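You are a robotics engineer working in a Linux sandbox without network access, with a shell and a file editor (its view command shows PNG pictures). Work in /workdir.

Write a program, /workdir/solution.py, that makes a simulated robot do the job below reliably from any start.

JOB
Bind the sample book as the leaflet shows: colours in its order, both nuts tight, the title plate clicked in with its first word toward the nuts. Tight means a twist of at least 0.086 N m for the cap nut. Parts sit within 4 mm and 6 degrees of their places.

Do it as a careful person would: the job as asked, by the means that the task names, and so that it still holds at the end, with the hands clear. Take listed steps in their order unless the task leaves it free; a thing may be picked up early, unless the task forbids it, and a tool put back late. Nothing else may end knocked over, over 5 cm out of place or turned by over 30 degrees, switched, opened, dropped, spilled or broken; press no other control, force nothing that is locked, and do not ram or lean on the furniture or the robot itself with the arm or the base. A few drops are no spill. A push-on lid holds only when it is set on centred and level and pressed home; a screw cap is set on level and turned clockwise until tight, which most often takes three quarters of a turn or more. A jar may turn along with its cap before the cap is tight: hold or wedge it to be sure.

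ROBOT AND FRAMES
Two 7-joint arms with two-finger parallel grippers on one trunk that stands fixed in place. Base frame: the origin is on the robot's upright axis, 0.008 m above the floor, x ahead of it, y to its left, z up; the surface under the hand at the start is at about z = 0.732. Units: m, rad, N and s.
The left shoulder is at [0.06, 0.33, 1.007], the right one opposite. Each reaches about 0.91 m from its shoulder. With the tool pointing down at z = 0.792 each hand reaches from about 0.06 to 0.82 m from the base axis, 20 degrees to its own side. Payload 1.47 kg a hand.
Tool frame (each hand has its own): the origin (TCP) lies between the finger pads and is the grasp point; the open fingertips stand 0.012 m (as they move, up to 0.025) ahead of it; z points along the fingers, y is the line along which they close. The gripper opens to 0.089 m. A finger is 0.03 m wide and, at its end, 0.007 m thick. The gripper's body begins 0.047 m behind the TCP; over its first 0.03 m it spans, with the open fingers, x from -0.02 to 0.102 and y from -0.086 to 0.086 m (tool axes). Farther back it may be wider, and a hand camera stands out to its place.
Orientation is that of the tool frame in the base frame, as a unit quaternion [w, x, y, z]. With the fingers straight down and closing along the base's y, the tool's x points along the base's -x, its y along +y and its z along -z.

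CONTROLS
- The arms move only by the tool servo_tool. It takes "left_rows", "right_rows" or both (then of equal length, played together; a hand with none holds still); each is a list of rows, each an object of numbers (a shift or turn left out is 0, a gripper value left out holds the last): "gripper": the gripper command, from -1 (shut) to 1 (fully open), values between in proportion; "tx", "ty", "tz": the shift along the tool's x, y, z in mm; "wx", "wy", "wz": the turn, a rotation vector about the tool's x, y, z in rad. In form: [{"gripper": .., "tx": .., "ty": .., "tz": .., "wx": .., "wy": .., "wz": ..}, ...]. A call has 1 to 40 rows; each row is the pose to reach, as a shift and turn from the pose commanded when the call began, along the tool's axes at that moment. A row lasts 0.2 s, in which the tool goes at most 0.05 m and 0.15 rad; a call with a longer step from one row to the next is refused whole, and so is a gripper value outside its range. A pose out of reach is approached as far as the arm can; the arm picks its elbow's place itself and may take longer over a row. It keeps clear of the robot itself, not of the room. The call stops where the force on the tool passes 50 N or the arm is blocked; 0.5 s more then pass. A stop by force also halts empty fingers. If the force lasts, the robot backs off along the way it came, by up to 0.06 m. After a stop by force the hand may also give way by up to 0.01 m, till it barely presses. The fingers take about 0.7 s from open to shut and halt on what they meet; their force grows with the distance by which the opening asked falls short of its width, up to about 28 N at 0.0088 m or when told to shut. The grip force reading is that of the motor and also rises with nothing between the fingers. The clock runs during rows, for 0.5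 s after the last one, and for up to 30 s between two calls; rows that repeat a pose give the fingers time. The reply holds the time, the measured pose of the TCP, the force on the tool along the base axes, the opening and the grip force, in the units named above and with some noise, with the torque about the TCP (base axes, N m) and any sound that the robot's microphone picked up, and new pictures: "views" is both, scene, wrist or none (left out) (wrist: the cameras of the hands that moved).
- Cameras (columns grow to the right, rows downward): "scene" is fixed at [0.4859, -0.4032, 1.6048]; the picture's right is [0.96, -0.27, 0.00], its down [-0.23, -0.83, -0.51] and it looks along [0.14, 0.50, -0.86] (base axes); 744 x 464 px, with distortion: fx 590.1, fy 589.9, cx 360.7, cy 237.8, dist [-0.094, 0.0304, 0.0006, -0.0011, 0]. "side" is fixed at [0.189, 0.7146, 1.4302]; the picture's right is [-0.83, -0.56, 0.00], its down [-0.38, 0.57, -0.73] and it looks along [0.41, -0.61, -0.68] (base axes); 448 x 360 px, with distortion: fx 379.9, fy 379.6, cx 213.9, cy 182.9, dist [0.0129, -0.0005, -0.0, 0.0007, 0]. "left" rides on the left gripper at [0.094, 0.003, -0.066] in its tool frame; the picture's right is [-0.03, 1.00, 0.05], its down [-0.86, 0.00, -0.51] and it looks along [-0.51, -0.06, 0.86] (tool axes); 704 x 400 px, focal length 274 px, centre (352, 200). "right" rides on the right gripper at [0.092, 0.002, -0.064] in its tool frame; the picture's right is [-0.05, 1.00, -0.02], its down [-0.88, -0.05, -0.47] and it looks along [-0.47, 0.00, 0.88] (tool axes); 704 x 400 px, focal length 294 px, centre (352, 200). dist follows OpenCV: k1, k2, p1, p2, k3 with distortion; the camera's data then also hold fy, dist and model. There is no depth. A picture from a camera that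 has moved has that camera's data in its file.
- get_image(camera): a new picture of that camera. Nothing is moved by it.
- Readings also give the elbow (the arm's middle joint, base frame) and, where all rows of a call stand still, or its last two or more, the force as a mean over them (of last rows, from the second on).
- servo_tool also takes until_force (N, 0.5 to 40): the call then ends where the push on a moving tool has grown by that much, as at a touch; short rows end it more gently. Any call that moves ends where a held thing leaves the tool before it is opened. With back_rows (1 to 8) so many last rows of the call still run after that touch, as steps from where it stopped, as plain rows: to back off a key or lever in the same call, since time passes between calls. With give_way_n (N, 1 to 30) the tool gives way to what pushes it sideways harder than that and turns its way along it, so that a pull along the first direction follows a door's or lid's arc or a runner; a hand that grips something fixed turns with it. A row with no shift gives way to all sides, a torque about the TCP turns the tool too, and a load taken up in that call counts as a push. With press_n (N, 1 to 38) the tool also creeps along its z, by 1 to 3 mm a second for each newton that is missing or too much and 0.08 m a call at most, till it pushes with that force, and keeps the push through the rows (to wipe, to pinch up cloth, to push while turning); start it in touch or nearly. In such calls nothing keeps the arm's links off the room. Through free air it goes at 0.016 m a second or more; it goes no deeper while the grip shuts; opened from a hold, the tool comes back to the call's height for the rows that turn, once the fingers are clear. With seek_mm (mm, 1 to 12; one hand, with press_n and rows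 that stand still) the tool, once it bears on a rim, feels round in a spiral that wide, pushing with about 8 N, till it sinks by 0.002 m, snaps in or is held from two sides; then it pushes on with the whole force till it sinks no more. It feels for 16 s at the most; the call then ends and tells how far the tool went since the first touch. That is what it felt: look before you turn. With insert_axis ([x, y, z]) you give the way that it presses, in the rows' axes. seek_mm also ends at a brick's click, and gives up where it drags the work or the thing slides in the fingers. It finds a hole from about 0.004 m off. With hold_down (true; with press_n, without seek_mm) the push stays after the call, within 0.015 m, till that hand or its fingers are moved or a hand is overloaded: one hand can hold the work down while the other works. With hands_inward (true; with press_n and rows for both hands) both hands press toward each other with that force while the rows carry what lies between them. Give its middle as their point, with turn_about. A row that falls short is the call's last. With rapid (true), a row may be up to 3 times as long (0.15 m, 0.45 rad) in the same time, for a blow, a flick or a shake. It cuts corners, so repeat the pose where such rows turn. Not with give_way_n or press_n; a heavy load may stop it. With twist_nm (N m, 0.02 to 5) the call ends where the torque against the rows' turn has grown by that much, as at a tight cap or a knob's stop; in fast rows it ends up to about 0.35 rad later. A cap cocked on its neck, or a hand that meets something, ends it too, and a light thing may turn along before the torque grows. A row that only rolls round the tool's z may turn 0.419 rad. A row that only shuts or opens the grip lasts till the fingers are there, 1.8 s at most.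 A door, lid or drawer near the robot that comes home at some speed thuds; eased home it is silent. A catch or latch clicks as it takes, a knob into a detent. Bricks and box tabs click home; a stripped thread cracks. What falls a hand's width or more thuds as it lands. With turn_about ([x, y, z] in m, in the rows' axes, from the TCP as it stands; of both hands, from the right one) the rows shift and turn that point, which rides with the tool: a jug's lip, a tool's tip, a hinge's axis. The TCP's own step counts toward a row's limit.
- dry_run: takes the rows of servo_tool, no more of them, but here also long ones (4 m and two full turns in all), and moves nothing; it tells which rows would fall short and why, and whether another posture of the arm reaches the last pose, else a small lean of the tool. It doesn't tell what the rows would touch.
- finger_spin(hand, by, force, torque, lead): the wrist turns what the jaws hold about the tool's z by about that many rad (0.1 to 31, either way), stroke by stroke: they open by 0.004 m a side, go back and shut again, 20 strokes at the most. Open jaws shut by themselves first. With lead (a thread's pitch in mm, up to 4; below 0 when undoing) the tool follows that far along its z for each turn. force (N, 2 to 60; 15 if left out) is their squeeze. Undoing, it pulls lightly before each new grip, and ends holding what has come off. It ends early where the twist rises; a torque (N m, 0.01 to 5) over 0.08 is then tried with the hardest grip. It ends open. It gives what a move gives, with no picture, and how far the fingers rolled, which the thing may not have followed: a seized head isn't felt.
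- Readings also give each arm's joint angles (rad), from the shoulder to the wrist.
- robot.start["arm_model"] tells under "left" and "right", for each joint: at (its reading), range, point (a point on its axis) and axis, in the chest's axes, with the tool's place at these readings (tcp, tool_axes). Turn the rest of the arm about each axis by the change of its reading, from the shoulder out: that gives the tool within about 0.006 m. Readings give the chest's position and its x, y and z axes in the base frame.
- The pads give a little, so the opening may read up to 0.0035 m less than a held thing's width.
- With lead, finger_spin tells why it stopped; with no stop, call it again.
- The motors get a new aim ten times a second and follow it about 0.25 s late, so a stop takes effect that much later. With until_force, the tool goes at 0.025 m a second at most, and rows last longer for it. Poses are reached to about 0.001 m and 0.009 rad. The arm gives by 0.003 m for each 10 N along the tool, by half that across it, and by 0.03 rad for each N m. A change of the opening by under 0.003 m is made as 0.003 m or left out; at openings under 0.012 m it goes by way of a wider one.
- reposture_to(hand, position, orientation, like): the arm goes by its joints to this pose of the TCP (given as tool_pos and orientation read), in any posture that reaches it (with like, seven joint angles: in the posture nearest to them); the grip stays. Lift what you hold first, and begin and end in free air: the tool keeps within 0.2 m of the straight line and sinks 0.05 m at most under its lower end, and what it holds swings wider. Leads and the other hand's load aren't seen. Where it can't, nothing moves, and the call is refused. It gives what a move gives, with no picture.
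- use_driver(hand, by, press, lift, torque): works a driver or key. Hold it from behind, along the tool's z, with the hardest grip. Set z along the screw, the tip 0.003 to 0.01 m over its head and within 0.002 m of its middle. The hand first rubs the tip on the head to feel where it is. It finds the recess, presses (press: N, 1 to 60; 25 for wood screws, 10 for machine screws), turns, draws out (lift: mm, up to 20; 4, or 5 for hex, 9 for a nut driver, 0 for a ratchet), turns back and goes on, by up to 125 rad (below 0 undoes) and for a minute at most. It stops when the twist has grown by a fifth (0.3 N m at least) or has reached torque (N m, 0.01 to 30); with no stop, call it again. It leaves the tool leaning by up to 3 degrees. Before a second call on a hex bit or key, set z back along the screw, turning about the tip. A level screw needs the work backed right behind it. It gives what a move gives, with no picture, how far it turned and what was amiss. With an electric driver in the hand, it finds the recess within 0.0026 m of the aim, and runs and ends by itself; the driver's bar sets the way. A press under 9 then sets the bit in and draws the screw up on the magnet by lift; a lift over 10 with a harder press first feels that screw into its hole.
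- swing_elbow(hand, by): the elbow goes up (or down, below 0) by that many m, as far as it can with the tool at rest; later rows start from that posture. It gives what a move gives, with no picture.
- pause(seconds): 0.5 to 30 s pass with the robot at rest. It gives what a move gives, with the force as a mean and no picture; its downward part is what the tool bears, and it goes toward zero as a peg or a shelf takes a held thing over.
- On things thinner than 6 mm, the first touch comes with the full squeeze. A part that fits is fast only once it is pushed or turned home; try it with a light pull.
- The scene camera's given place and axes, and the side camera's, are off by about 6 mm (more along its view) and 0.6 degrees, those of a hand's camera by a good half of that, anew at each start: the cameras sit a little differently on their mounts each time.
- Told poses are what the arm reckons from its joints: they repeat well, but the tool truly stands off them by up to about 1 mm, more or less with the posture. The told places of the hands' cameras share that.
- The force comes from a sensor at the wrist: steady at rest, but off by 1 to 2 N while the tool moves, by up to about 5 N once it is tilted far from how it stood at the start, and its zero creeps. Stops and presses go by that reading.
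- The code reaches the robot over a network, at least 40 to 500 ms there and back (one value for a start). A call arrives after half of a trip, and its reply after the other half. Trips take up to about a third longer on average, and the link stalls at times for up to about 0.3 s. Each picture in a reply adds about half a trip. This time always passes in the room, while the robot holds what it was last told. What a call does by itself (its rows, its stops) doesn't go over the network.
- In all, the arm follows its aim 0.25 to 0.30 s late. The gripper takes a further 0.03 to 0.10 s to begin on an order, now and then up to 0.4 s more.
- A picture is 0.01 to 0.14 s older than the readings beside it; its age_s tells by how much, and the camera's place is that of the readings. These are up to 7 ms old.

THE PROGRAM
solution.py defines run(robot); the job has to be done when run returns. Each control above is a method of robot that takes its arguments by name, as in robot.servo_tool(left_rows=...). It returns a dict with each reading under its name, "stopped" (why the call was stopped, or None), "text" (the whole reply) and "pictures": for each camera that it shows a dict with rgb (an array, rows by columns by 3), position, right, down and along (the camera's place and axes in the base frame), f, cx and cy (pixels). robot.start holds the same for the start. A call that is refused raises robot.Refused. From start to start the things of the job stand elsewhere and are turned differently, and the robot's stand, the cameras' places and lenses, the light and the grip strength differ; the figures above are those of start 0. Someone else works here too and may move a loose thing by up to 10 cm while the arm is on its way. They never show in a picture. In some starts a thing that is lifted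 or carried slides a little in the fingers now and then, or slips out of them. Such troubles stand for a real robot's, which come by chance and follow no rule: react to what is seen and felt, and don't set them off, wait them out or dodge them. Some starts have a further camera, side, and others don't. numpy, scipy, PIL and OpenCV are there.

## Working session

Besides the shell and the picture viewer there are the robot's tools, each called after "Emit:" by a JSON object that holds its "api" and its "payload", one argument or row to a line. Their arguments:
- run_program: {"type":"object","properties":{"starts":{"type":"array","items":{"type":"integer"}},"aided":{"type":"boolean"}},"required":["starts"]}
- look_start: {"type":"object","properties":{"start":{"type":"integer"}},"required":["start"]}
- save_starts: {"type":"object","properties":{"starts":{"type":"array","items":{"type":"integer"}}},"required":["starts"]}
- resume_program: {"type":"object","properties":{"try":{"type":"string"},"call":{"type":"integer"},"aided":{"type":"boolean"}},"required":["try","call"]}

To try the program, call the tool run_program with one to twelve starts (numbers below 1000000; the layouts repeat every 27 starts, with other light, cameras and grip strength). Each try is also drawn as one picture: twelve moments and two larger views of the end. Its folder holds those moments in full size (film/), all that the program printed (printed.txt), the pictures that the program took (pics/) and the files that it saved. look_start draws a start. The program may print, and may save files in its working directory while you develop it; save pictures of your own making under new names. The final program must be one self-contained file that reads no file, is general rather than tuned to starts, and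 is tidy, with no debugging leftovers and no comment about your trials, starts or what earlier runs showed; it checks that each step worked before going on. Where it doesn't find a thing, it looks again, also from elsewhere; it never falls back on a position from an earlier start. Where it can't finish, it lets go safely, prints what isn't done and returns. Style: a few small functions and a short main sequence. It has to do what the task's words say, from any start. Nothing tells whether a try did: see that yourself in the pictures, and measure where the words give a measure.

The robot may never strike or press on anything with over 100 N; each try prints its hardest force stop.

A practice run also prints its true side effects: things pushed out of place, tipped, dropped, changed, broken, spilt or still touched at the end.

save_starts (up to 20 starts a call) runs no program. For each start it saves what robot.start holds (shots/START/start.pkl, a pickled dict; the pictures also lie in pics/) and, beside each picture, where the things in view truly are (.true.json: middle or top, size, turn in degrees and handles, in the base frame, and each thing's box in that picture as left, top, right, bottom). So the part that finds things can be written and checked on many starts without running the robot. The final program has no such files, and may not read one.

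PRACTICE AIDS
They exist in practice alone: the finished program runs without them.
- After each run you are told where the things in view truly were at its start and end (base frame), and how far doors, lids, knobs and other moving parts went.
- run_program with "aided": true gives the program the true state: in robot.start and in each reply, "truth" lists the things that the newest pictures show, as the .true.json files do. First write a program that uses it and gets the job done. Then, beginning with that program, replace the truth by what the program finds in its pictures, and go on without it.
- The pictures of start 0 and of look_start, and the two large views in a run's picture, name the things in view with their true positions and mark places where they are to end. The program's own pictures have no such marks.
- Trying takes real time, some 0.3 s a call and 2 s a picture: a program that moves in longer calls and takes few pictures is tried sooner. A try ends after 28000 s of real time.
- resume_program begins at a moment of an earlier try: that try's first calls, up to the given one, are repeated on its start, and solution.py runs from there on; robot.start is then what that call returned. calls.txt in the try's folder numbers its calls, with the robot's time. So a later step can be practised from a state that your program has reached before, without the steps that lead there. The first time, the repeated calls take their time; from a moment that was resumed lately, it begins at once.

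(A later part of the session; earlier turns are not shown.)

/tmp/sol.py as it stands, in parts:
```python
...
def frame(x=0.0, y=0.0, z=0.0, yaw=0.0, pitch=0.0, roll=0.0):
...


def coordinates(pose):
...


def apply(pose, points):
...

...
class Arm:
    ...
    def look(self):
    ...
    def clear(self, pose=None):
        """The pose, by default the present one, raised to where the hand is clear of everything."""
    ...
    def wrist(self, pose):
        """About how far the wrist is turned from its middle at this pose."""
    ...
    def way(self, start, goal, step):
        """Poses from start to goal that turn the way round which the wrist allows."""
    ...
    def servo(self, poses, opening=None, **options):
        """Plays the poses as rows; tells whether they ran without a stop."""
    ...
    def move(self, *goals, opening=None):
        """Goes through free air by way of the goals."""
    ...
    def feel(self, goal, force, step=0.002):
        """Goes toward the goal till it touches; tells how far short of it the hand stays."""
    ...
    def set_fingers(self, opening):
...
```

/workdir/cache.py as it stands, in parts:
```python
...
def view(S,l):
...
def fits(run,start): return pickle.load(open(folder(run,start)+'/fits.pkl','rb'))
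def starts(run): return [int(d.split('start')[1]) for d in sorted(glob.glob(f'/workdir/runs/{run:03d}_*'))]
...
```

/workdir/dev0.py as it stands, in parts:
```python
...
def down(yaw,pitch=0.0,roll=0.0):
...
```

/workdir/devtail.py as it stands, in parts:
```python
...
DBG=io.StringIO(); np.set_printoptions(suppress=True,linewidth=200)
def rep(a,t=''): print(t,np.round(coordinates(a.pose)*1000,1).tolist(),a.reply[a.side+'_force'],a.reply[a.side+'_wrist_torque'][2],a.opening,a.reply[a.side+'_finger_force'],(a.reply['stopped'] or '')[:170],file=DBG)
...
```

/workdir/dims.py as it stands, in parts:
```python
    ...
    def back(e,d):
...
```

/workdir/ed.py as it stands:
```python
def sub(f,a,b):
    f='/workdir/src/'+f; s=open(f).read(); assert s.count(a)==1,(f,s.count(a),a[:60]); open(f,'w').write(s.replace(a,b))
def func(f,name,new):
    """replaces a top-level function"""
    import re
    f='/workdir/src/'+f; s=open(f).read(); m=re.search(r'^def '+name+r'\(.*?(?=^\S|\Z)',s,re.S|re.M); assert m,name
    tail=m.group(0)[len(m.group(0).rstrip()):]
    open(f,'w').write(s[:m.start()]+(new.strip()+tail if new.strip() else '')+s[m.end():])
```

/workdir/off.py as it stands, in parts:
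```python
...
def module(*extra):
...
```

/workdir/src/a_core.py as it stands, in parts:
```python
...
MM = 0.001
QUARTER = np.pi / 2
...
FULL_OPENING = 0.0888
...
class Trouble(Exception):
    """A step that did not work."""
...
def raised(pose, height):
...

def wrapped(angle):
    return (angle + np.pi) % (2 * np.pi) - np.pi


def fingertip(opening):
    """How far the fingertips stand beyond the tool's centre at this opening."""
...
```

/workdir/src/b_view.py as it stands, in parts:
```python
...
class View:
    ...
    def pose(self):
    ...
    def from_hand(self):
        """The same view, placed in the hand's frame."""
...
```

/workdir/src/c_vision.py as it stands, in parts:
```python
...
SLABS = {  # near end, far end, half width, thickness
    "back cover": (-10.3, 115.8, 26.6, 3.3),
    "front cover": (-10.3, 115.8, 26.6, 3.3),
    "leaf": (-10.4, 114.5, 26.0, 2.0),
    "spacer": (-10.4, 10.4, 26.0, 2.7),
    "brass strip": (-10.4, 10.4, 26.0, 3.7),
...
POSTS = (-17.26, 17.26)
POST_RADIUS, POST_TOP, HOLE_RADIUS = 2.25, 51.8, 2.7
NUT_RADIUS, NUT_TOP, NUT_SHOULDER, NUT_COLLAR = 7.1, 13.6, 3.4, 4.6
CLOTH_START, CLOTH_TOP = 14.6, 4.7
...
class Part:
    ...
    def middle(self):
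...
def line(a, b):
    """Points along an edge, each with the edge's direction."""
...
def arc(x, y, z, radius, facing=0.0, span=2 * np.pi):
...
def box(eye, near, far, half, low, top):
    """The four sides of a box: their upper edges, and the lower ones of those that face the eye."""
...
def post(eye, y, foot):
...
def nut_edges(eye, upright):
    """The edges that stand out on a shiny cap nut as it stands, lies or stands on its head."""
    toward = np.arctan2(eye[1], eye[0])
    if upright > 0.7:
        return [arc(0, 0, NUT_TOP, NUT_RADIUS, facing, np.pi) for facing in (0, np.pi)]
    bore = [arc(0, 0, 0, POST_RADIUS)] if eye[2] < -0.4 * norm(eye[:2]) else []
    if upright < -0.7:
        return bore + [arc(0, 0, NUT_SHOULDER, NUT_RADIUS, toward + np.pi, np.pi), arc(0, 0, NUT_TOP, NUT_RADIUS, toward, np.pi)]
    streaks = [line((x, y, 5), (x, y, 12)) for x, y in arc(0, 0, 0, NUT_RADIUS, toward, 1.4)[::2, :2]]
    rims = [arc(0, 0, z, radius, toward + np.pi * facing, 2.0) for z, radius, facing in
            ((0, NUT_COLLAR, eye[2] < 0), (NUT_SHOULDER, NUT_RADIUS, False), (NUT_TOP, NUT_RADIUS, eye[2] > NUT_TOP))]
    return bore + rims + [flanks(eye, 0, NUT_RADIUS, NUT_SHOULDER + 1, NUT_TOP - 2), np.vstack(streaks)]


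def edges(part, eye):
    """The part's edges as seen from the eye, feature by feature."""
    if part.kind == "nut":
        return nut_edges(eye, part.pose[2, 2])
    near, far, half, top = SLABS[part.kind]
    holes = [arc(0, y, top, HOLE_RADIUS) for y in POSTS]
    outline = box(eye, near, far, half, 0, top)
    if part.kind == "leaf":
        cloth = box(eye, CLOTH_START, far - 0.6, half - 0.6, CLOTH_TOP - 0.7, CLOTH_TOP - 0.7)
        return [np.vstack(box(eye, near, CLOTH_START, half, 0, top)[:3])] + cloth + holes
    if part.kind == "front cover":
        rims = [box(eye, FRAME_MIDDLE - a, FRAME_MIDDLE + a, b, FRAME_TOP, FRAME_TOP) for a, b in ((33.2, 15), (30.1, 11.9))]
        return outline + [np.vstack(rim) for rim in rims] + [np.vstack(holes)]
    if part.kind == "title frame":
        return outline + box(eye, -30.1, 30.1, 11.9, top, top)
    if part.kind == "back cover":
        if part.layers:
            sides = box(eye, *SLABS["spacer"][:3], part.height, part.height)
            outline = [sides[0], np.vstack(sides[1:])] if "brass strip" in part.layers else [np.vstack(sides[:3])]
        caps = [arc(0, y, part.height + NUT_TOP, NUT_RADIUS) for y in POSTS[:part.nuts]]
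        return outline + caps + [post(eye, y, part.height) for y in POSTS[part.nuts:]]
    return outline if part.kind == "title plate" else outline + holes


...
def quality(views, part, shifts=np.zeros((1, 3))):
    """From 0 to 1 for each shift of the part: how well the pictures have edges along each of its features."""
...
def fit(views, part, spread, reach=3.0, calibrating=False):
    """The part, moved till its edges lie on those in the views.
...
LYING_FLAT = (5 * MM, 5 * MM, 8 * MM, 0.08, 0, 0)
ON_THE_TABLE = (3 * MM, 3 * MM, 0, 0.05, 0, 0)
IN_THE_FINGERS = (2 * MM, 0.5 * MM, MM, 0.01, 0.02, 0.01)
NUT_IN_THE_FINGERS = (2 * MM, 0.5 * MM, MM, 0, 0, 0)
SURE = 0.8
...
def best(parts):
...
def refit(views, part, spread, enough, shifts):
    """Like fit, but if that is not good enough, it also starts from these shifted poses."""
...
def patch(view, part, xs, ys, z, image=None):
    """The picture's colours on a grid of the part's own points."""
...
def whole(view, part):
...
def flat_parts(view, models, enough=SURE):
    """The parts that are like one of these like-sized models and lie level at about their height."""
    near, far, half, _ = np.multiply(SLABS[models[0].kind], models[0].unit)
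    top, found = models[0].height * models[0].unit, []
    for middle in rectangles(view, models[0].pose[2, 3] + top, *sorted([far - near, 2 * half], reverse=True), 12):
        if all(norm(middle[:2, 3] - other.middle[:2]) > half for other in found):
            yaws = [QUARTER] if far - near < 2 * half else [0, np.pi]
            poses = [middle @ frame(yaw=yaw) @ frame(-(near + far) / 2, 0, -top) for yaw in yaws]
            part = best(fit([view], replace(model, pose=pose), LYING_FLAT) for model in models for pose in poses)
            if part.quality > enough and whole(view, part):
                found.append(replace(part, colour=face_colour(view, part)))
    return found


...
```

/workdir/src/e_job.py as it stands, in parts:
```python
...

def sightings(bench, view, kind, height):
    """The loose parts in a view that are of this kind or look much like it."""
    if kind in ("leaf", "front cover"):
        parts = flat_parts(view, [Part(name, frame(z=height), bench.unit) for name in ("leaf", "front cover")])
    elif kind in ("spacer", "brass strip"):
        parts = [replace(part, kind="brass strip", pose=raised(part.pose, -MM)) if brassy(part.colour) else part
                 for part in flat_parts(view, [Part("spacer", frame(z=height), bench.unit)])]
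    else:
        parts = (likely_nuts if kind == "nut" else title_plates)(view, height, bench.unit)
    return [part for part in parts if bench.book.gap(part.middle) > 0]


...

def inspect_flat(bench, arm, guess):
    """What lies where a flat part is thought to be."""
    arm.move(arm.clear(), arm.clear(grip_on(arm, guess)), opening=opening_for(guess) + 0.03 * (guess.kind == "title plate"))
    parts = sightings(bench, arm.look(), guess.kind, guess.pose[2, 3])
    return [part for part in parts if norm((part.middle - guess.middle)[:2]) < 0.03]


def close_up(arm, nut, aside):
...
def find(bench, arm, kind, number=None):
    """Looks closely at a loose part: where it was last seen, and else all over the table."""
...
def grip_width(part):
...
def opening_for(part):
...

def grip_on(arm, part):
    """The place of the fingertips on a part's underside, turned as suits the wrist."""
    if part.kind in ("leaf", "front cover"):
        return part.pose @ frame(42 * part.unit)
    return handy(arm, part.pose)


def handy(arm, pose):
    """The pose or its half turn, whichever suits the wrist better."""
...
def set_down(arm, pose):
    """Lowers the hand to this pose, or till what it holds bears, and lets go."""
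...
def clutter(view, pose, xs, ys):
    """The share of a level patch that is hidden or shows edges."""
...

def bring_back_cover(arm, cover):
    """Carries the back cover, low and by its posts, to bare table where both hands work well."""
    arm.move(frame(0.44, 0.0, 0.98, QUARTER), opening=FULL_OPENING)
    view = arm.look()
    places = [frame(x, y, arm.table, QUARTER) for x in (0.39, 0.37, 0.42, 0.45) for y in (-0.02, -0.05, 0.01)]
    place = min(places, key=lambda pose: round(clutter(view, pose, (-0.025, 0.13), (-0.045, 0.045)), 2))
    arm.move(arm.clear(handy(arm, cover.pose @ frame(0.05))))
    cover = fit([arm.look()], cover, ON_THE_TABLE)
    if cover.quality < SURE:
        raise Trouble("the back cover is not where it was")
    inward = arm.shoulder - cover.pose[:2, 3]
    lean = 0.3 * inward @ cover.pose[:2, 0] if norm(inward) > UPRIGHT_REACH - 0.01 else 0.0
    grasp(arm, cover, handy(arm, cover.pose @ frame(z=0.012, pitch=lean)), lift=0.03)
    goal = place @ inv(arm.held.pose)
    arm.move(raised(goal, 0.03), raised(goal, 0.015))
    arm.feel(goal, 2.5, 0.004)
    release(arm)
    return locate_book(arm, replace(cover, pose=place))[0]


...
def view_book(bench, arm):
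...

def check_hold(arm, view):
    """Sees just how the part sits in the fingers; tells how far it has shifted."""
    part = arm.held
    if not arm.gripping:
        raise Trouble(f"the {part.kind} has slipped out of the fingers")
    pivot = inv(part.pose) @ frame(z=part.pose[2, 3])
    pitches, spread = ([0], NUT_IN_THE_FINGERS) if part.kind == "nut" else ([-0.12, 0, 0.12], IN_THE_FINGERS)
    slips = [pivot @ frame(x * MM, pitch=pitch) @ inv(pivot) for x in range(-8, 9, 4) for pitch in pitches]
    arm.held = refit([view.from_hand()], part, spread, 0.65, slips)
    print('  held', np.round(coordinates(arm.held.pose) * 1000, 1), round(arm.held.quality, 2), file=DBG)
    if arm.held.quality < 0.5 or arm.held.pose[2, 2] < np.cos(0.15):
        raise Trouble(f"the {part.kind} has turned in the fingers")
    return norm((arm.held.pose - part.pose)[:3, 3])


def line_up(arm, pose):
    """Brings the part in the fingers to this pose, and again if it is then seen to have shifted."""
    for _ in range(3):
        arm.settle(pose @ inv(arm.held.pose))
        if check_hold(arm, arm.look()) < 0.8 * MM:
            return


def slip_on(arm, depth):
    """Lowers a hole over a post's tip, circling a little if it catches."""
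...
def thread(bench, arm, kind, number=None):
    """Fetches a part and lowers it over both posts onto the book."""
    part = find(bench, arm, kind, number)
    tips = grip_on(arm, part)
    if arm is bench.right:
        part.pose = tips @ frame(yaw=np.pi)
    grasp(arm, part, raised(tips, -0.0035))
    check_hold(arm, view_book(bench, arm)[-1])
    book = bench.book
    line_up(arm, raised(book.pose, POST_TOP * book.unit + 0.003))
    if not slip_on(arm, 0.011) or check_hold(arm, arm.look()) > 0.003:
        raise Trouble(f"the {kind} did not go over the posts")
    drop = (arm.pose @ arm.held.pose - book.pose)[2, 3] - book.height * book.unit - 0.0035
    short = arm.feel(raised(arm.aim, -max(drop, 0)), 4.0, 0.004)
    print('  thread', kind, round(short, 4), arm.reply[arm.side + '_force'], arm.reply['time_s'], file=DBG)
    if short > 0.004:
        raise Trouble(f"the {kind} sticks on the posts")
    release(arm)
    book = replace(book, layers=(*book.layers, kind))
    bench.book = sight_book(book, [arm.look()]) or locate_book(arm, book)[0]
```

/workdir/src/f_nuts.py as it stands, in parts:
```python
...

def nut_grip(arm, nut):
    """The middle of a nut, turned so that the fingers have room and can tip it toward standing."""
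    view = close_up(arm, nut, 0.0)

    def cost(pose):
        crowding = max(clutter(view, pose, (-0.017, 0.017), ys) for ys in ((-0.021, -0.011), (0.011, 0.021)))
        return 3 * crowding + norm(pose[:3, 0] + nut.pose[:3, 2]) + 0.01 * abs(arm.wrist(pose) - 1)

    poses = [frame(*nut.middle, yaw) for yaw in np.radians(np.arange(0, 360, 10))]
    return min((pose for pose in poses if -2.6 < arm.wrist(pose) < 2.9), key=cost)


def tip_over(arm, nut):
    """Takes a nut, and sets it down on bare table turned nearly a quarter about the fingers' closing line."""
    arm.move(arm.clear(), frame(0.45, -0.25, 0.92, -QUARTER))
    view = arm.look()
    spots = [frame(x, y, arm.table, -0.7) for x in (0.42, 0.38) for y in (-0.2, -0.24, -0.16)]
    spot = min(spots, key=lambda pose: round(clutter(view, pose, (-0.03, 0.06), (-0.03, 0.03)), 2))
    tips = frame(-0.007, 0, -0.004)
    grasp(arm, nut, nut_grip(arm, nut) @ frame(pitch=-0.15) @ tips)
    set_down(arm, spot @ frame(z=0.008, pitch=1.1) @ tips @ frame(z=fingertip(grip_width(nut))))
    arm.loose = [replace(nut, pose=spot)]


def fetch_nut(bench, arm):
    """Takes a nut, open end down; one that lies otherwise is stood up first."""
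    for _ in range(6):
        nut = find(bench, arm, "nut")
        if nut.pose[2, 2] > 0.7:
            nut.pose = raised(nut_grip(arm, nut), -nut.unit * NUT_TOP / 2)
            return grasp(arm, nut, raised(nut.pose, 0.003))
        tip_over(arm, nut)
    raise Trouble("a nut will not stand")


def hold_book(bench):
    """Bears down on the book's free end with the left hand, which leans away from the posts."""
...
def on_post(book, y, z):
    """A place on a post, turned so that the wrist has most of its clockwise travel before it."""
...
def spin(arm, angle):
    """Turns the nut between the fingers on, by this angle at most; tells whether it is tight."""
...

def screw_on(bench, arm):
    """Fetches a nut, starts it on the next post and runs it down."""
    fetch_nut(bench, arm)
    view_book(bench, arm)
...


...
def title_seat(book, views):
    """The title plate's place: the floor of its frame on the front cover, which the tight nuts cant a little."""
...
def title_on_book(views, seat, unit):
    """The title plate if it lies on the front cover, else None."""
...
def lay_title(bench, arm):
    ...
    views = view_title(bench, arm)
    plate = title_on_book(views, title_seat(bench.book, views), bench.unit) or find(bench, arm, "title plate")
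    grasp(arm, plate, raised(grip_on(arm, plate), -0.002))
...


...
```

```bash
cd /workdir && python - <<'E'
from ed import *
sub('c_vision.py','''        if part.layers:
            sides = box(eye, *SLABS["spacer"][:3], part.height, part.height)
            outline = [sides[0], np.vstack(sides[1:])] if "brass strip" in part.layers else [np.vstack(sides[:3])]
        caps = [arc(0, y, part.height + NUT_TOP, NUT_RADIUS) for y in POSTS[:part.nuts]]
        return outline + caps + [post(eye, y, part.height) for y in POSTS[part.nuts:]]
''','''        spine = box(eye, *SLABS["spacer"][:3], part.height, part.height)
        posts = [arc(0, y, part.height + NUT_TOP, NUT_RADIUS) for y in POSTS[:part.nuts]]
        posts += [post(eye, y, part.height) for y in POSTS[part.nuts:]]
        if "brass strip" in part.layers:
            return [spine[0], np.vstack(spine[1:3]), spine[3], np.vstack(posts)]
        return ([np.vstack(spine[:3])] if part.layers else outline) + posts
''')
E
cat > bq.py <<'E'
from cache import *
import io,collections
S=module(); np.set_printoptions(suppress=True,linewidth=200,precision=2)
run=int(sys.argv[1]); Q=collections.defaultdict(list)
for s in starts(run):
    F,V=fits(run,s); last={}
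    for f in F:
        if 'sight_book' in f[0]: last[f[1]]=f
    for _,(n,i,vs,g,o) in last.items():
        q=S.quality([view(S,l) for l in vs],S.Part(**o),np.array([[0,0,0],[.004,0,0],[0,.004,0],[.002,0,0]]))
        Q['brass strip' in o['layers'],o['nuts'],len(vs)].append(q)
for k,q in Q.items(): print(k,len(q),np.percentile(q,[0,5,50],0)[:,0],np.max(q,0)[1:])
E
python bq.py 37
cat > iq.py <<'E'
from cache import *
import io,collections
S=module(); np.set_printoptions(suppress=True,linewidth=200,precision=3)
run=int(sys.argv[1]); Q=collections.defaultdict(list)
for s in starts(run):
    F,V=fits(run,s); last={}
    for f in F:
        if 'inspect_flat' in f[0] or ('sightings' in f[0] and abs(f[2][0]['hand'][2,3]-f[2][0]['table']-0.115)<0.004):
            p=S.Part(**f[4]); c=S.apply(np.linalg.inv(f[2][0]['hand']),p.middle)
            if abs(c[1])<0.008 and abs(c[0])<0.018 and p.quality>0.7 and (f[1] not in last or last[f[1]][4]['quality']<p.quality): last[f[1]]=f
    for _,(n,i,vs,g,o) in last.items():
        v=view(S,vs[0]); p=S.Part(**o)
        t=S.best(S.fit([v],S.replace(p,pose=p.pose@S.frame(pitch=a)),(.002,.002,.004,.03,.2,.2),2) for a in (0,))
        c=S.coordinates(t.pose); Q[p.kind].append((abs(c[4]),abs(c[5]),t.quality-p.quality,p.quality))
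        if max(abs(c[4]),abs(c[5]))>0.07: print(s,i,p.kind,c[4:],p.quality,t.quality)
for k,q in Q.items(): print(k,len(q),np.percentile(q,[0,50,95,100],0).T.tolist().__repr__()[:0],*np.percentile(q,[0,50,95,100],0).T)
E
python iq.py 37
```

```text
(False, 0, 2) 203 [0.78 0.82 0.86] [0.17 0.23 0.47]
(False, 0, 1) 168 [0.8  0.82 0.88] [0.49 0.55 0.27]
(True, 0, 1) 10 [0.68 0.7  0.81] [0.29 0.33 0.62]
(True, 0, 2) 24 [0.75 0.78 0.82] [0.26 0.18 0.59]
(True, 1, 2) 21 [0.78 0.78 0.8 ] [0.3  0.16 0.53]
(True, 2, 2) 81 [0.13 0.69 0.72] [0.31 0.73 0.43]
47 331 spacer [ 0.283 -0.013] 0.87365335 0.94918334
47 400 spacer [0.298 0.002] 0.8096894 0.9375898
47 423 spacer [ 0.293 -0.026] 0.758293 0.94335717
47 450 spacer [ 0.296 -0.016] 0.78175443 0.9457027
47 477 spacer [ 0.294 -0.016] 0.80171144 0.9468728
leaf 73  [0.001 0.009 0.013 0.014] [0.    0.005 0.016 0.017] [-0.004  0.     0.004  0.012] [0.944 0.98  0.988 0.989]
spacer 103  [0.009 0.024 0.035 0.298] [0.    0.003 0.008 0.026] [-0.005 -0.002  0.003  0.185] [0.758 0.946 0.966 0.979]
front cover 10  [0.    0.001 0.003 0.003] [0.001 0.004 0.012 0.012] [-0.001  0.001  0.001  0.002] [0.925 0.956 0.969 0.975]
title plate 9  [0.011 0.02  0.026 0.027] [0.    0.003 0.012 0.012] [0.002 0.003 0.012 0.014] [0.966 0.98  0.986 0.987]
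```

```bash
cd /workdir && grep -A22 -m1 "== second nut" runs/037_start49/dbg.txt | tr -s ' ' | cut -c1-120 | tail -19; echo; grep -A19 -m1 "== first nut" runs/037_start41/dbg.txt | tr -s ' ' | cut -c1-120 | tail -12; cat nv.py; python nv.py 37 41:518 49:499 41:572 50:482
```

```text
 grasp [ 0. 0.3 -27.7 -5.7 -0. 0. ] -0.0 23.7 [-1.1, -0.6, -0.1]
 book 2 [ 382.5 -9.6 746.2 1487.5] 0.7
hold [392.5, 113.8, 806.8, 3056.6, 5.6, 954.8] [-0.5, 0.8, 4.3] -0.07 0.0 23.1 
 book 2 [ 382.4 -9.4 746.2 1485.9] 0.72
 held [ 1.5 0.2 -28.6 0. -0. 0. ] 0.65
 settle [-0. -0.2 0.1 -1.2 4.3 -4.6]
 held [ 2.4 0.2 -29.5 0. -0. 0. ] 0.65
 settle [-0.6 0.7 0.1 -1.1 2.7 0.8]
 settle [-0. -0.1 0.2 -1.1 1.8 -1. ]
 held [ 3.4 0.3 -30.3 0. -0. 0. ] 0.66
 settle [-0.5 0.6 -0.1 -5.6 2.7 0.8]
 settle [-0.3 0.1 0.4 3.3 3.5 -1.9]
 held [ 3.3 0.3 -30.5 0. -0. 0. ] 0.67
on [363.7, -5.1, 823.4, -1003.3, -3.5, 1.9] [-1.6, -1.0, -0.5] -0.05 0.0149 24.1 stopped in row 3 (right hand): the forc
 sunk [ 0.00241189 -0.00589487 0.01083839]
!! second nut: the nut did not start on its post 503
== second nut 1017.0 509
survey right [('nu', np.float32(0.96)), ('nu', np.float32(0.67)), ('nu', np.float32(0.64)), ('nu', np.float32(0.61))]
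 nut 1 [ 0.5617 -0.0388 0.015 ] [ 0. 0. -1.] 0.33

 book 2 [ 393.1 -14.3 738.8 1499.8] 0.59
 held [ 0.7 -0.4 -29.8 0. 2. 0. ] 0.69
 settle [-0.5 0.8 -0.6 0.6 -1.8 4.5]
 settle [-0.1 0.1 0.3 1.6 -1.8 4.5]
 held [ 1. -0.2 -30.1 0. 2. 0. ] 0.73
on [410.9, -14.0, 816.4, -1001.6, -0.2, -4.5] [0.1, -0.4, 1.7] 0.0 0.0152 24.0 stopped in row 3 (right hand): the force 
 sunk [ 0.00047641 -0.00159936 0.0113163 ]
!! first nut: the nut did not start on its post 522
== first nut 871.6 528
 nut 1 [ 0.5489 -0.3208 0.015 ] [ 0. 0. -1.] 0.24
 nut 1 [ 0.552 -0.3176 0.015 ] [0. 0. 1.] 0.97
found nut None [ 0.552 -0.3176 0.7538] 0.0 0.97
from cache import *
S=module(); ims=[]; run=int(sys.argv[1])
for a in sys.argv[2:]:
    s,c=map(int,a.split(':')); F,V=fits(run,s); n,i,vs,g,o=[f for f in F if f[1]<=c and 'check_hold' in f[0]][-1]
    b=S.Part(**[f[4] for f in F if f[1]<=c and f[4]['kind']=='back cover'][-1])
    v=view(S,V[i]); p=S.Part(**o); p.pose=v.hand@p.pose; v.held=None
    ims.append(zoom(S,v,[p,b],size=320,pad=15,text=f'{s}:{i}'))
    j=[f for f in F if f[1]<=c and f[4]['kind']=='back cover'][-1]
    ims.append(zoom(S,view(S,j[2][0]),[b],size=320,pad=15,text=f'{s}:{j[1]}'))
save('a',tile(ims,4))
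```

View /workdir/v/a.png

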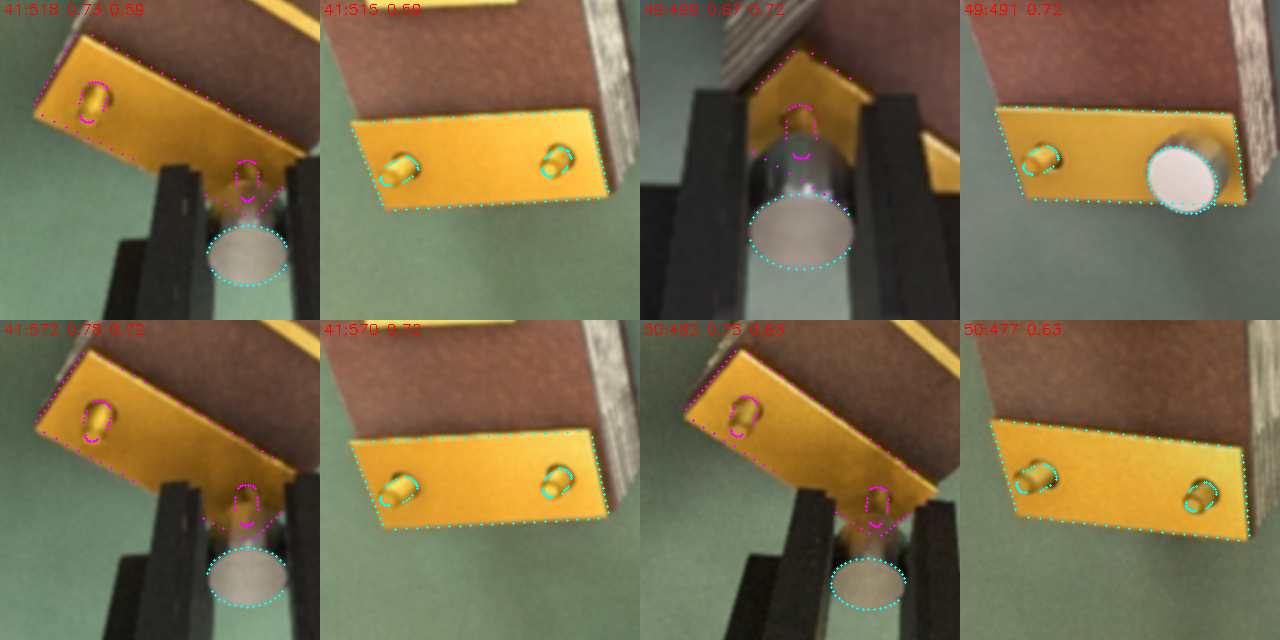

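```bash
cd /workdir && cat > hb.py <<'E'
from cache import *
import io,collections
S=module(); S.DBG=io.StringIO(); np.set_printoptions(suppress=True,linewidth=200,precision=2)
run=int(sys.argv[1]); Q=collections.defaultdict(list)
for s in starts(run):
    F,V=fits(run,s); first={}; last={}
    for f in F:
        if 'check_hold' in f[0]: first.setdefault(f[1],f); last[f[1]]=f
    prev=''
    for i,(n,i,vs,g,o) in last.items():
        stage='line' if 'line_up' in n else 'entry' if prev=='line' else 'first'; prev=stage if o['kind'] not in('nut','title plate') else ''
        if stage=='first': g0=S.Part(**first[i][3])
        if stage=='entry': continue
        v=view(S,vs[0]); p=S.Part(**o)
        for _ in range(2): p=S.fit([v],p,(.02,.002,.02,0,0,0) if o['kind']=='nut' else (.02,.002,.02,.01,.02,.01),1.5)
        d=(p.pose-g0.pose)[:3,3]*1000; eye=v.pose[:3,3]; r=S.apply(g0.pose,[0,0,g0.height*g0.unit])-eye; R=np.linalg.norm(r); r/=R
        c=S.coordinates(p.pose)
        Q[o['kind'],stage].append((d@r,d@[-r[2],0,r[0]],d[1],c[4]*np.cos(c[3])*1000,s))
for k,q in Q.items():
    q=np.array(q); print(k,len(q),'along',np.percentile(q[:,0],[0,10,50,90,100]),'across',np.percentile(q[:,1],[0,10,50,90,100]),'pitch',np.percentile(q[:,3],[10,50,90]).round())
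    if k[0] in('nut','title plate') and k[1]=='line': print(' '.join('%d:%.1f/%.1f'%(a[4],a[0],a[1]) for a in q))
E
python hb.py 37
```

```text
('leaf', 'first') 80 along [-1.47 -1.07 -0.7  -0.11  0.19] across [-0.68 -0.26  0.2   0.68  1.01] pitch [-9. -2. 16.]
('leaf', 'line') 81 along [-1.84 -1.11 -0.64 -0.28  0.04] across [-0.44 -0.24  0.2   0.63  0.85] pitch [-9. -3. 17.]
('spacer', 'first') 90 along [-0.31 -0.06  0.48  1.01  2.06] across [-0.43 -0.13  0.36  0.76  1.09] pitch [-21.  -3.  10.]
('spacer', 'line') 89 along [-0.82 -0.21  0.4   0.95  1.42] across [-0.6  -0.08  0.38  0.77  1.03] pitch [-23.  -2.   8.]
('front cover', 'first') 10 along [-0.62 -0.58 -0.35 -0.05  0.14] across [-0.37 -0.34 -0.2   0.34  0.78] pitch [-5. -1.  3.]
('front cover', 'line') 10 along [-0.8  -0.7  -0.41 -0.1   0.42] across [-0.76 -0.46 -0.14  0.27  1.13] pitch [-7. -0.  3.]
('brass strip', 'first') 11 along [-1.04 -0.92 -0.4   0.19  1.43] across [0.03 0.08 0.77 1.11 1.16] pitch [-22. -20. -15.]
('brass strip', 'line') 12 along [-1.08 -0.93 -0.32  0.17  1.42] across [0.25 0.48 0.77 1.25 1.41] pitch [-27. -24. -19.]
('nut', 'first') 21 along [3.46 4.06 5.39 6.36 6.72] across [-0.85 -0.45  0.04  0.53  0.69] pitch [-2.  0.  4.]
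('nut', 'line') 30 along [3.21 3.95 5.2  6.52 7.3 ] across [-0.68 -0.48  0.02  0.39  0.55] pitch [-2.  0.  7.]
40:5.2/-0.3 40:5.5/-0.7 41:4.6/0.0 41:4.5/0.5 42:4.9/0.1 42:3.2/0.2 43:4.0/0.0 43:4.9/0.2 43:4.3/0.3 44:6.5/0.0 44:6.2/-0.3 45:7.0/-0.4 45:7.0/-0.4 45:7.3/-0.5 45:6.1/0.3 45:6.1/-0.3 46:3.8/-0.2 46:4.2/-0.6 46:4.1/0.4 48:5.4/0.1 48:4.8/0.0 48:6.3/-0.4 48:6.0/-0.5 49:5.3/-0.0 49:5.1/0.4 49:5.2/0.5 49:5.5/0.3 49:5.5/-0.0 50:4.2/0.1 50:3.8/0.4
('title plate', 'first') 18 along [-4.76 -3.16 -1.14 -0.04  1.52] across [-3.98 -1.11  0.64  1.72  1.9 ] pitch [-15.  -8.  10.]
('title plate', 'line') 21 along [-5.25 -3.56 -1.75  1.09  1.55] across [-3.91 -0.04  0.71  1.64  1.9 ] pitch [-11.  -5.  10.]
40:-2.5/1.6 40:1.1/0.3 40:1.4/0.6 40:1.5/0.1 42:-3.6/1.0 42:-2.0/0.6 43:-1.7/1.6 43:-0.8/1.0 43:-0.3/0.7 43:-0.1/0.9 44:-2.4/1.6 44:-5.2/-3.9 45:-2.0/1.9 45:-1.8/0.1 45:-0.7/-0.0 46:-1.8/1.4 48:-1.9/1.2 48:-1.4/0.1 49:-1.4/1.8 49:-3.8/-3.0 50:-1.7/0.1
```

```bash
cd /workdir && python - <<'E'
from ed import *
sub('c_vision.py','NUT_RADIUS, NUT_TOP, NUT_SHOULDER, NUT_COLLAR = 7.1, 13.6, 3.4, 4.6','NUT_RADIUS, NUT_FACE, NUT_COLLAR, NUT_SHOULDER, NUT_TOP = 7.1, 6.8, 4.6, 3.4, 13.6')
sub('c_vision.py','return [arc(0, 0, NUT_TOP, NUT_RADIUS, facing, np.pi) for facing in (0, np.pi)]','return [arc(0, 0, NUT_TOP, NUT_FACE, facing, np.pi) for facing in (0, np.pi)]')
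sub('c_vision.py','NUT_IN_THE_FINGERS = (2 * MM, 0.5 * MM, MM, 0, 0, 0)','NUT_IN_THE_FINGERS = (0.7 * MM, 0.5 * MM, 1.5 * MM, 0, 0, 0)')
sub('c_vision.py','ON_THE_TABLE = ','LYING_ASLANT = (2 * MM, 2 * MM, 4 * MM, 0.03, 0.2, 0.2)\nON_THE_TABLE = ')
sub('c_vision.py','''            if part.quality > enough and whole(view, part):
''','''            if 0.45 < part.quality < 0.92 and part.kind != "back cover":
                aslant = fit([view], part, LYING_ASLANT)
                part = aslant if aslant.quality > max(part.quality + 0.03, SURE) else part
            if part.quality > enough and whole(view, part):
''')
sub('c_vision.py','like-sized models and lie level at about their height','like-sized models and lie at about their height')
sub('a_core.py','''def wrapped(angle):''','''def levelled(pose):
    return frame(*coordinates(pose)[:4])


def wrapped(angle):''')
func('e_job.py','grip_on','''
def grip_on(arm, part):
    """The place of the fingertips on a part's underside, turned as suits the wrist."""
    if part.kind in ("leaf", "front cover"):
        return levelled(part.pose @ frame(42 * part.unit))
    return handy(arm, levelled(part.pose))
''')
func('e_job.py','grasp','''
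def straddle(arm, part, tips):
    """Lowers the open fingertips to this place, or as near as they get; tells whether they then flank the part."""
    width, opening = grip_width(part), opening_for(part)
    goal = tips @ frame(z=fingertip(width))
    arm.move(arm.clear(), arm.clear(goal), raised(goal, 0.03), raised(goal, 0.015), opening=opening)
    if arm.servo(arm.way(arm.aim, goal, 0.003), until_force=2.5):
        return True
    reached = arm.pose[2, 3] - fingertip(opening)
    arm.move(raised(arm.pose, fingertip(width) - fingertip(opening)))
    return reached < max(part.middle[2], tips[2, 3]) + 0.0015


def grasp(arm, part, *places, lift=0.06):
    """Takes the part with the fingertips at the first of these places that has room, and lifts it."""
    width = grip_width(part)
    if not any(straddle(arm, part, tips) for tips in places):
        raise Trouble(f"the fingers met something beside the {part.kind}")
    for _ in range(3):
        if not arm.gripping:
            arm.set_fingers(width - 0.009)
    print('  grasp', np.round(coordinates(inv(arm.pose) @ part.pose) * 1000, 1), round(arm.opening - width, 4), arm.reply[arm.side + '_finger_force'], arm.reply[arm.side + '_force'], file=DBG)
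    x, _, z, yaw, pitch, roll = coordinates(inv(arm.pose) @ part.pose)
    arm.held, arm.source = replace(part, pose=frame(x, 0, z, QUARTER * round(yaw / QUARTER), pitch, roll)), arm.aim
    if not arm.gripping or arm.opening > width + 0.0035:
        raise Trouble(f"the fingers did not close on the {part.kind}")
    arm.move(raised(arm.aim, 0.01), raised(arm.aim, lift))
''')
sub('e_job.py','''def bring_back_cover(arm, cover):
    """Carries the back cover, low and by its posts, to bare table where both hands work well."""
    arm.move(frame(0.44, 0.0, 0.98, QUARTER), opening=FULL_OPENING)
    view = arm.look()
    places = [frame(x, y, arm.table, QUARTER) for x in (0.39, 0.37, 0.42, 0.45) for y in (-0.02, -0.05, 0.01)]
    place = min(places, key=lambda pose: round(clutter(view, pose, (-0.025, 0.13), (-0.045, 0.045)), 2))
''','''def bare_place(arm, aside):
    """A place on the table, about this far toward the arm's side, with room for a cover that points that way."""
    arm.move(arm.clear(), frame(0.44, (aside + 0.02) * arm.sign, 0.98, arm.sign * QUARTER), opening=FULL_OPENING)
    view = arm.look()
    places = [frame(x, (aside + y) * arm.sign, arm.table, arm.sign * QUARTER)
              for x in (0.39, 0.37, 0.42, 0.45) for y in (0.0, -0.03, 0.03)]
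    return min(places, key=lambda pose: round(clutter(view, pose, (-0.025, 0.13), (-0.045, 0.045)), 2))


def find_level(bench, arm, kind, number=None):
    """Finds a flat part; one that lies aslant is first laid on bare table."""
    part = find(bench, arm, kind, number)
    if part.pose[2, 2] > np.cos(0.08):
        return part
    laid = replace(part, pose=bare_place(arm, 0.2))
    grasp(arm, part, raised(grip_on(arm, part), -0.0035))
    set_down(arm, raised(grip_on(arm, laid), fingertip(grip_width(part))))
    arm.loose.insert(0, laid)
    return find(bench, arm, kind, number)


def bring_back_cover(arm, cover):
    """Carries the back cover, low and by its posts, to bare table where both hands work well."""
    place = bare_place(arm, -0.02)
''')
func('e_job.py','check_hold','''
def check_hold(arm, view):
    """Sees just how the part sits in the fingers; tells how far it has shifted."""
    part = arm.held
    if not arm.gripping:
        raise Trouble(f"the {part.kind} has slipped out of the fingers")
    pivot = inv(part.pose) @ frame(z=part.pose[2, 3])
    slips = [pivot @ frame(x * MM, pitch=pitch) @ inv(pivot) for x in range(-8, 9, 4) for pitch in (-0.12, 0, 0.12)]
    spread, slips = (NUT_IN_THE_FINGERS, [frame(z=-0.003)]) if part.kind == "nut" else (IN_THE_FINGERS, slips)
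    arm.held = refit([view.from_hand()], part, spread, 0.6, slips)
    print('  held', np.round(coordinates(arm.held.pose) * 1000, 1), round(arm.held.quality, 2), file=DBG)
    if arm.held.quality < 0.25 or arm.held.pose[2, 2] < np.cos(0.15):
        raise Trouble(f"the {part.kind} has turned in the fingers")
    return norm((arm.held.pose - part.pose)[:3, 3])


def on_both_posts(arm):
    """Whether the part sits in the fingers as before, with a brass post showing in each of its holes."""
    view = arm.look()
    shifted, part = check_hold(arm, view), arm.held
    holes = [patch(view.from_hand(), part, (-1, 0, 1), (y - 1, y, y + 1), part.height + 1) for y in POSTS]
    return shifted < 0.003 and all(any(map(brassy, hole.reshape(-1, 3))) for hole in holes)
''')
sub('e_job.py','if not slip_on(arm, 0.011) or check_hold(arm, arm.look()) > 0.003:','if not (slip_on(arm, 0.011) and on_both_posts(arm)):')
sub('e_job.py','''    part = find(bench, arm, kind, number)
    tips = grip_on''','''    part = find_level(bench, arm, kind, number)
    tips = grip_on''')
func('f_nuts.py','nut_grip','''
def nut_grips(arm, nut):
    """The middle of a nut, turned several ways: first so that the fingers have room and can tip it toward standing."""
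    view = close_up(arm, nut, 0.0)

    def cost(pose):
        crowding = max(clutter(view, pose, (-0.017, 0.017), ys) for ys in ((-0.021, -0.011), (0.011, 0.021)))
        return 3 * crowding + norm(pose[:3, 0] + nut.pose[:3, 2]) + 0.01 * abs(arm.wrist(pose) - 1)

    poses = [frame(*nut.middle, yaw) for yaw in np.radians(np.arange(0, 360, 10))]
    first = min((pose for pose in poses if -2.6 < arm.wrist(pose) < 2.9), key=cost)
    return [first] + [handy(arm, first @ frame(yaw=turn)) for turn in (0.6, -0.6, -1.2, 1.2)]
''')
func('f_nuts.py','tip_over','''
def tip_over(arm, nut):
    """Takes a nut, and sets it down on bare table turned nearly a quarter about the fingers' closing line."""
    spot, tips = bare_place(arm, 0.2) @ frame(0, 0.03, yaw=0.87), frame(-0.007, 0, -0.004)
    grasp(arm, nut, *[grip @ frame(pitch=-0.15) @ tips for grip in nut_grips(arm, nut)])
    set_down(arm, spot @ frame(z=0.008, pitch=1.1) @ tips @ frame(z=fingertip(grip_width(nut))))
    arm.loose = [replace(nut, pose=spot)]
''')
sub('f_nuts.py','''            nut.pose = raised(nut_grip(arm, nut), -nut.unit * NUT_TOP / 2)
            return grasp(arm, nut, raised(nut.pose, 0.003))
''','''            grasp(arm, nut, *[raised(grip, -0.004) for grip in nut_grips(arm, nut)])
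            arm.held.pose = frame(*arm.held.pose[:3, 3])
            return
''')
func('f_nuts.py','screw_on','''
def start_nut(arm, tip):
    """Sets the nut on a post's tip and gives it a good half turn; if that doesn't catch, it is turned back."""
    line_up(arm, raised(tip, 0.003))
    slip_on(arm, 0.005)
    arm.feel(raised(arm.aim, -0.005), 2.0)
    rep(arm, 'on')
    arm.servo([arm.aim @ frame(yaw=-0.2 * k) for k in range(1, 19)], press_n=3.0)
    arm.aim = arm.pose
    print('  sunk', (tip - arm.pose @ arm.held.pose)[:3, 3], file=DBG)
    if not (arm.gripping and 0.002 < (tip - arm.pose @ arm.held.pose)[2, 3] < 0.008):
        arm.servo([arm.aim @ frame(z=k * MM / 10, yaw=0.2 * k) for k in range(1, 24)])
        raise Trouble("the nut did not start on its post")


def screw_on(bench, arm):
    """Fetches a nut, starts it on the next post and runs it down."""
    fetch_nut(bench, arm)
    view_book(bench, arm)
    hold_book(bench)
    check_hold(arm, view_book(bench, arm)[-1])
    start_nut(arm, on_post(bench.book, POSTS[bench.book.nuts], POST_TOP))
    if spin(arm, 8.0):
        spin(arm, -arm.reply["fingers rolled"] - 8)
        raise Trouble("the nut jammed on its thread")
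    arm.held = None
    bench.book.nuts += 1
    any(spin(arm, 25.0) for _ in range(3))
''')
sub('f_nuts.py','or find(bench, arm, "title plate")','or find_level(bench, arm, "title plate")')
E
cat > nq.py <<'E'
from cache import *
S=module(); q=[]
for s in starts(37):
    F,V=fits(37,s)
    for n,i,vs,g,o in F:
        if 'inspect_nut' in n and o['pose'][2,2]>0.7 and o['quality']>0.85:
            p=S.fit([view(S,l) for l in vs],S.Part(**g),(.001,.001,.001,0,0,0),1.5); q.append((o['quality'],p.quality,*((p.pose-o['pose'])[:3,3]*1000)))
print(np.percentile(q,[0,50,100],0).round(2))
E
python nq.py; grep -n -B3 -A3 "s9.8\|spin 9.8" runs/037_start42/dbg.txt | cut -c1-260 | head; python calls.py runs/037_start42 540 545 300
```

```text
[[ 0.92  0.96 -0.03 -0.03 -0.06]
 [ 0.97  0.98  0.01  0.05  0.26]
 [ 0.99  0.99  0.06  0.11  0.41]]
260-  held [  1.9   0.5 -29.2   0.   -4.    0. ] 0.75
261-on [407.7, -9.3, 822.8, -1001.6, 6.4, 3.3] [0.0, -0.8, 0.0] 0.0 0.0153 23.9 stopped in row 3 (right hand): the force on the tool changed by as much as was asked; the commanded pose now lies on the row's line, as far along as the tool got
262-  sunk [ 0.00177855 -0.00138801  0.00456574]
263:spin 9.809 [407.9, -10.6, 819.9, 216.5, -0.0, 0.0] [0.1, -0.3, 0.0] 0.0 0.0244 0.2 
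264-spin 18.5 [406.3, -11.8, 817.1, 745.4, -6.3, -0.3] [0.0, -0.5, 0.1] 0.01 0.0244 0.0 
265-spin 5.376 [404.6, -12.7, 816.0, 2129.4, -10.1, -5.8] [-0.1, -0.7, 0.1] 0.0 0.0239 0.0 the twist at the wrist rose to the torque asked for
266-== second nut 1116.4 547
540 servo r 929.9 3 {'until_force': 2.0} [0.4077, -0.0093, 0.8228] [0.0, -0.8, 0.0] 0.0153 23.9 stopped in row 3 (right hand): the force on the tool changed stopped in row 3 (right hand): the force on the tool changed by as much as was asked; the commanded pose now lies on the row's line, as far along as the tool got
541 servo r 934.2 18 {'press_n': 3.0} [0.4081, -0.0105, 0.8221] [-1.1, -4.7, 3.7] 0.0153 24.0  
542 finge r 995.5 0 {'by': 15.0, 'lead': 0.8, 'torque': 0.11} [0.4079, -0.0106, 0.8199] [0.1, -0.3, 0.0] 0.0244 0.2  fingers rolled: 9.809 strokes: 8
543 finge r 1064.4 0 {'by': 25.0, 'lead': 0.8, 'torque': 0.11} [0.4063, -0.0118, 0.8171] [0.0, -0.5, 0.1] 0.0244 0.0  fingers rolled: 18.5 strokes: 7
544 finge r 1111.3 0 {'by': 25.0, 'lead': 0.8, 'torque': 0.11} [0.4046, -0.0127, 0.816] [-0.1, -0.7, 0.1] 0.0239 0.0 the twist at the wrist rose to the torque asked for fingers rolled: 5.376 strokes: 6 stopped: the twist at the wrist rose to the torque asked for
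```

```bash
cd /workdir && python - <<'E'
from ed import *
sub('f_nuts.py','any(spin(arm, 25.0) for _ in range(3))','any(spin(arm, 25.0) for _ in range(4))')
E
cat src/*.py devtail.py > solution.py; python -m pyflakes solution.py 2>&1 | head; python - <<'E'
from cache import *
import io
S=module(); S.DBG=io.StringIO()
for s in (40,43,46,50):
    F,V=fits(37,s)
    for n,i,vs,g,o in F:
        if o['kind']=='back cover' and o['quality']>0.55: book=S.Part(**o)
        if o['kind']=='title frame':
            views=[view(S,l) for l in vs]; t=time.time(); print(s,S.title_on_book(views,S.title_seat(book,views),book.unit),time.time()-t); break
E
```

```text
python3.13: No module named pyflakes
40 None 1.2551181316375732
43 None 1.5540704727172852
46 None 1.5940797328948975
50 None 1.3105924129486084
```

```bash
cd /workdir && cat > t1.py <<'E'

_plan=plan; _find=find; _seen=set()
def find(bench,arm,kind,number=None):
    p=_find(bench,arm,kind,number)
    if kind not in _seen and kind!='nut': _seen.add(kind); p.pose=p.pose@frame(roll=0.085)
    return p
def tipper(bench,arm):
    tip_over(arm,find(bench,arm,'nut')); fetch_nut(bench,arm); check_hold(arm,arm.look()); check_hold(arm,arm.look())
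def titler(bench,arm):
    p=find_level(bench,arm,'title plate'); grasp(arm,p,raised(grip_on(arm,p),-0.002)); check_hold(arm,arm.look()); check_hold(arm,arm.look())
def plan(l,r): return _plan(l,r)[:6]+[('tip',tipper,r),('title',titler,r)]
E
cat src/*.py t1.py devtail.py > solution.py
```

```text
(no output)
```

Emit:
{"api": "run_program", "payload": {
  "starts": [2,3]
}}

```text
start 2: the program ran to its end; ended at 531 s after 279 calls; force stops 0; side effects: book spine board was pushed out of place; picture: runs/038_start2/film.png
truly, at the start (base frame, m): back cover middle [0.567, 0.151, 0.76], turned 98.0 degrees; green sample leaf middle [0.577, 0.502, 0.753], turned 89.0 degrees; spacer middle [0.668, 0.023, 0.752], turned 89.0 degrees; red sample leaf middle [0.515, 0.348, 0.753], turned 97.0 degrees; spacer middle [0.663, -0.038, 0.752], turned 96.0 degrees; blue sample leaf middle [0.75, 0.373, 0.753], turned 97.0 degrees; spacer middle [0.659, -0.088, 0.752], turned 75.0 degrees; yellow sample leaf middle [0.503, 0.498, 0.753], turned 80.0 degrees; spacer middle [0.737, -0.143, 0.752], turned -85.0 degrees; purple sample leaf middle [0.592, 0.359, 0.753], turned -83.0 degrees; spacer middle [0.756, 0.01, 0.752], turned -107.0 degrees; orange sample leaf middle [0.65, 0.509, 0.753], turned -96.0 degrees; spacer middle [0.753, -0.038, 0.752], turned -91.0 degrees; black sample leaf middle [0.729, 0.521, 0.753], turned 91.0 degrees; spacer middle [0.745, -0.084, 0.752], turned -76.0 degrees; front cover middle [0.667, 0.365, 0.753], turned 97.0 degrees
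truly, at the end (base frame, m): back cover middle [0.39, 0.032, 0.76], turned 90.0 degrees; green sample leaf middle [0.39, 0.031, 0.741], turned 90.0 degrees; spacer middle [0.584, 0.023, 0.752], turned 88.0 degrees; red sample leaf middle [0.515, 0.348, 0.753], turned 97.0 degrees; spacer middle [0.578, -0.037, 0.752], turned 95.0 degrees; blue sample leaf middle [0.75, 0.373, 0.753], turned 97.0 degrees; spacer middle [0.573, -0.088, 0.752], turned 74.0 degrees; yellow sample leaf middle [0.503, 0.498, 0.753], turned 80.0 degrees; spacer middle [0.65, -0.144, 0.752], turned -86.0 degrees; purple sample leaf middle [0.592, 0.359, 0.753], turned -83.0 degrees; spacer middle [0.671, 0.009, 0.752], turned -108.0 degrees; orange sample leaf middle [0.65, 0.509, 0.753], turned -96.0 degrees; spacer middle [0.668, -0.039, 0.752], turned -92.0 degrees; black sample leaf middle [0.729, 0.521, 0.753], turned 91.0 degrees; spacer middle [0.39, -0.021, 0.742], turned -90.0 degrees; front cover middle [0.667, 0.365, 0.753], turned 97.0 degrees
tip: the right arm fell short (stopped in row 16 (right hand): the arm was blocked (forearm on something outside); the commanded pose is now the measured one)
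tip: the fingers did not close on the nut
tip: the right arm fell short (stopped in row 30 (right hand): the arm was blocked; the commanded pose is now the measured one)
withdrawing: the right arm fell short (stopped in row 4 (right hand): the arm was blocked; the commanded pose is now the measured one)
tip: the fingers did not close on the nut
Not done: tip, title

start 3: the program ran to its end; ended at 569 s after 310 calls; force stops 0; side effects: none; picture: runs/038_start3/film.png
truly, at the start (base frame, m): back cover middle [0.661, 0.093, 0.757], turned 95.0 degrees; green sample leaf middle [0.625, 0.44, 0.75], turned 90.0 degrees; spacer middle [0.7, -0.046, 0.75], turned -86.0 degrees; red sample leaf middle [0.696, 0.448, 0.75], turned 91.0 degrees; spacer middle [0.682, -0.093, 0.75], turned 64.0 degrees; blue sample leaf middle [0.561, 0.29, 0.75], turned 95.0 degrees; spacer middle [0.676, -0.143, 0.75], turned 73.0 degrees; yellow sample leaf middle [0.71, 0.298, 0.75], turned 94.0 degrees; spacer middle [0.748, -0.217, 0.75], turned 108.0 degrees; purple sample leaf middle [0.638, 0.292, 0.75], turned 101.0 degrees; spacer middle [0.782, -0.065, 0.75], turned 89.0 degrees; orange sample leaf middle [0.547, 0.438, 0.75], turned 86.0 degrees; spacer middle [0.763, -0.112, 0.75], turned 109.0 degrees; black sample leaf middle [0.781, 0.307, 0.75], turned 99.0 degrees; spacer middle [0.755, -0.163, 0.75], turned -101.0 degrees; front cover middle [0.767, 0.452, 0.751], turned -87.0 degrees
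truly, at the end (base frame, m): back cover middle [0.389, 0.034, 0.757], turned 89.0 degrees; green sample leaf middle [0.388, 0.033, 0.737], turned 89.0 degrees; spacer middle [0.388, -0.02, 0.738], turned -91.0 degrees; red sample leaf middle [0.675, 0.448, 0.75], turned 91.0 degrees; spacer middle [0.608, -0.095, 0.75], turned 67.0 degrees; blue sample leaf middle [0.54, 0.291, 0.75], turned 95.0 degrees; spacer middle [0.604, -0.145, 0.75], turned 76.0 degrees; yellow sample leaf middle [0.688, 0.299, 0.75], turned 94.0 degrees; spacer middle [0.681, -0.215, 0.75], turned 110.0 degrees; purple sample leaf middle [0.616, 0.293, 0.75], turned 101.0 degrees; spacer middle [0.707, -0.062, 0.75], turned 92.0 degrees; orange sample leaf middle [0.526, 0.439, 0.75], turned 86.0 degrees; spacer middle [0.69, -0.109, 0.75], turned 112.0 degrees; black sample leaf middle [0.76, 0.308, 0.75], turned 99.0 degrees; spacer middle [0.685, -0.161, 0.75], turned -98.0 degrees; front cover middle [0.746, 0.452, 0.751], turned -87.0 degrees
leaf 1: the left arm fell short (stopped in row 9 (left hand): the held thing left the tool; the commanded pose is now the measured one)
title: the fingers met something beside the title plate
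title: the fingers met something beside the title plate
title: the fingers met something beside the title plate
title: the fingers met something beside the title plate
Not done: title
```

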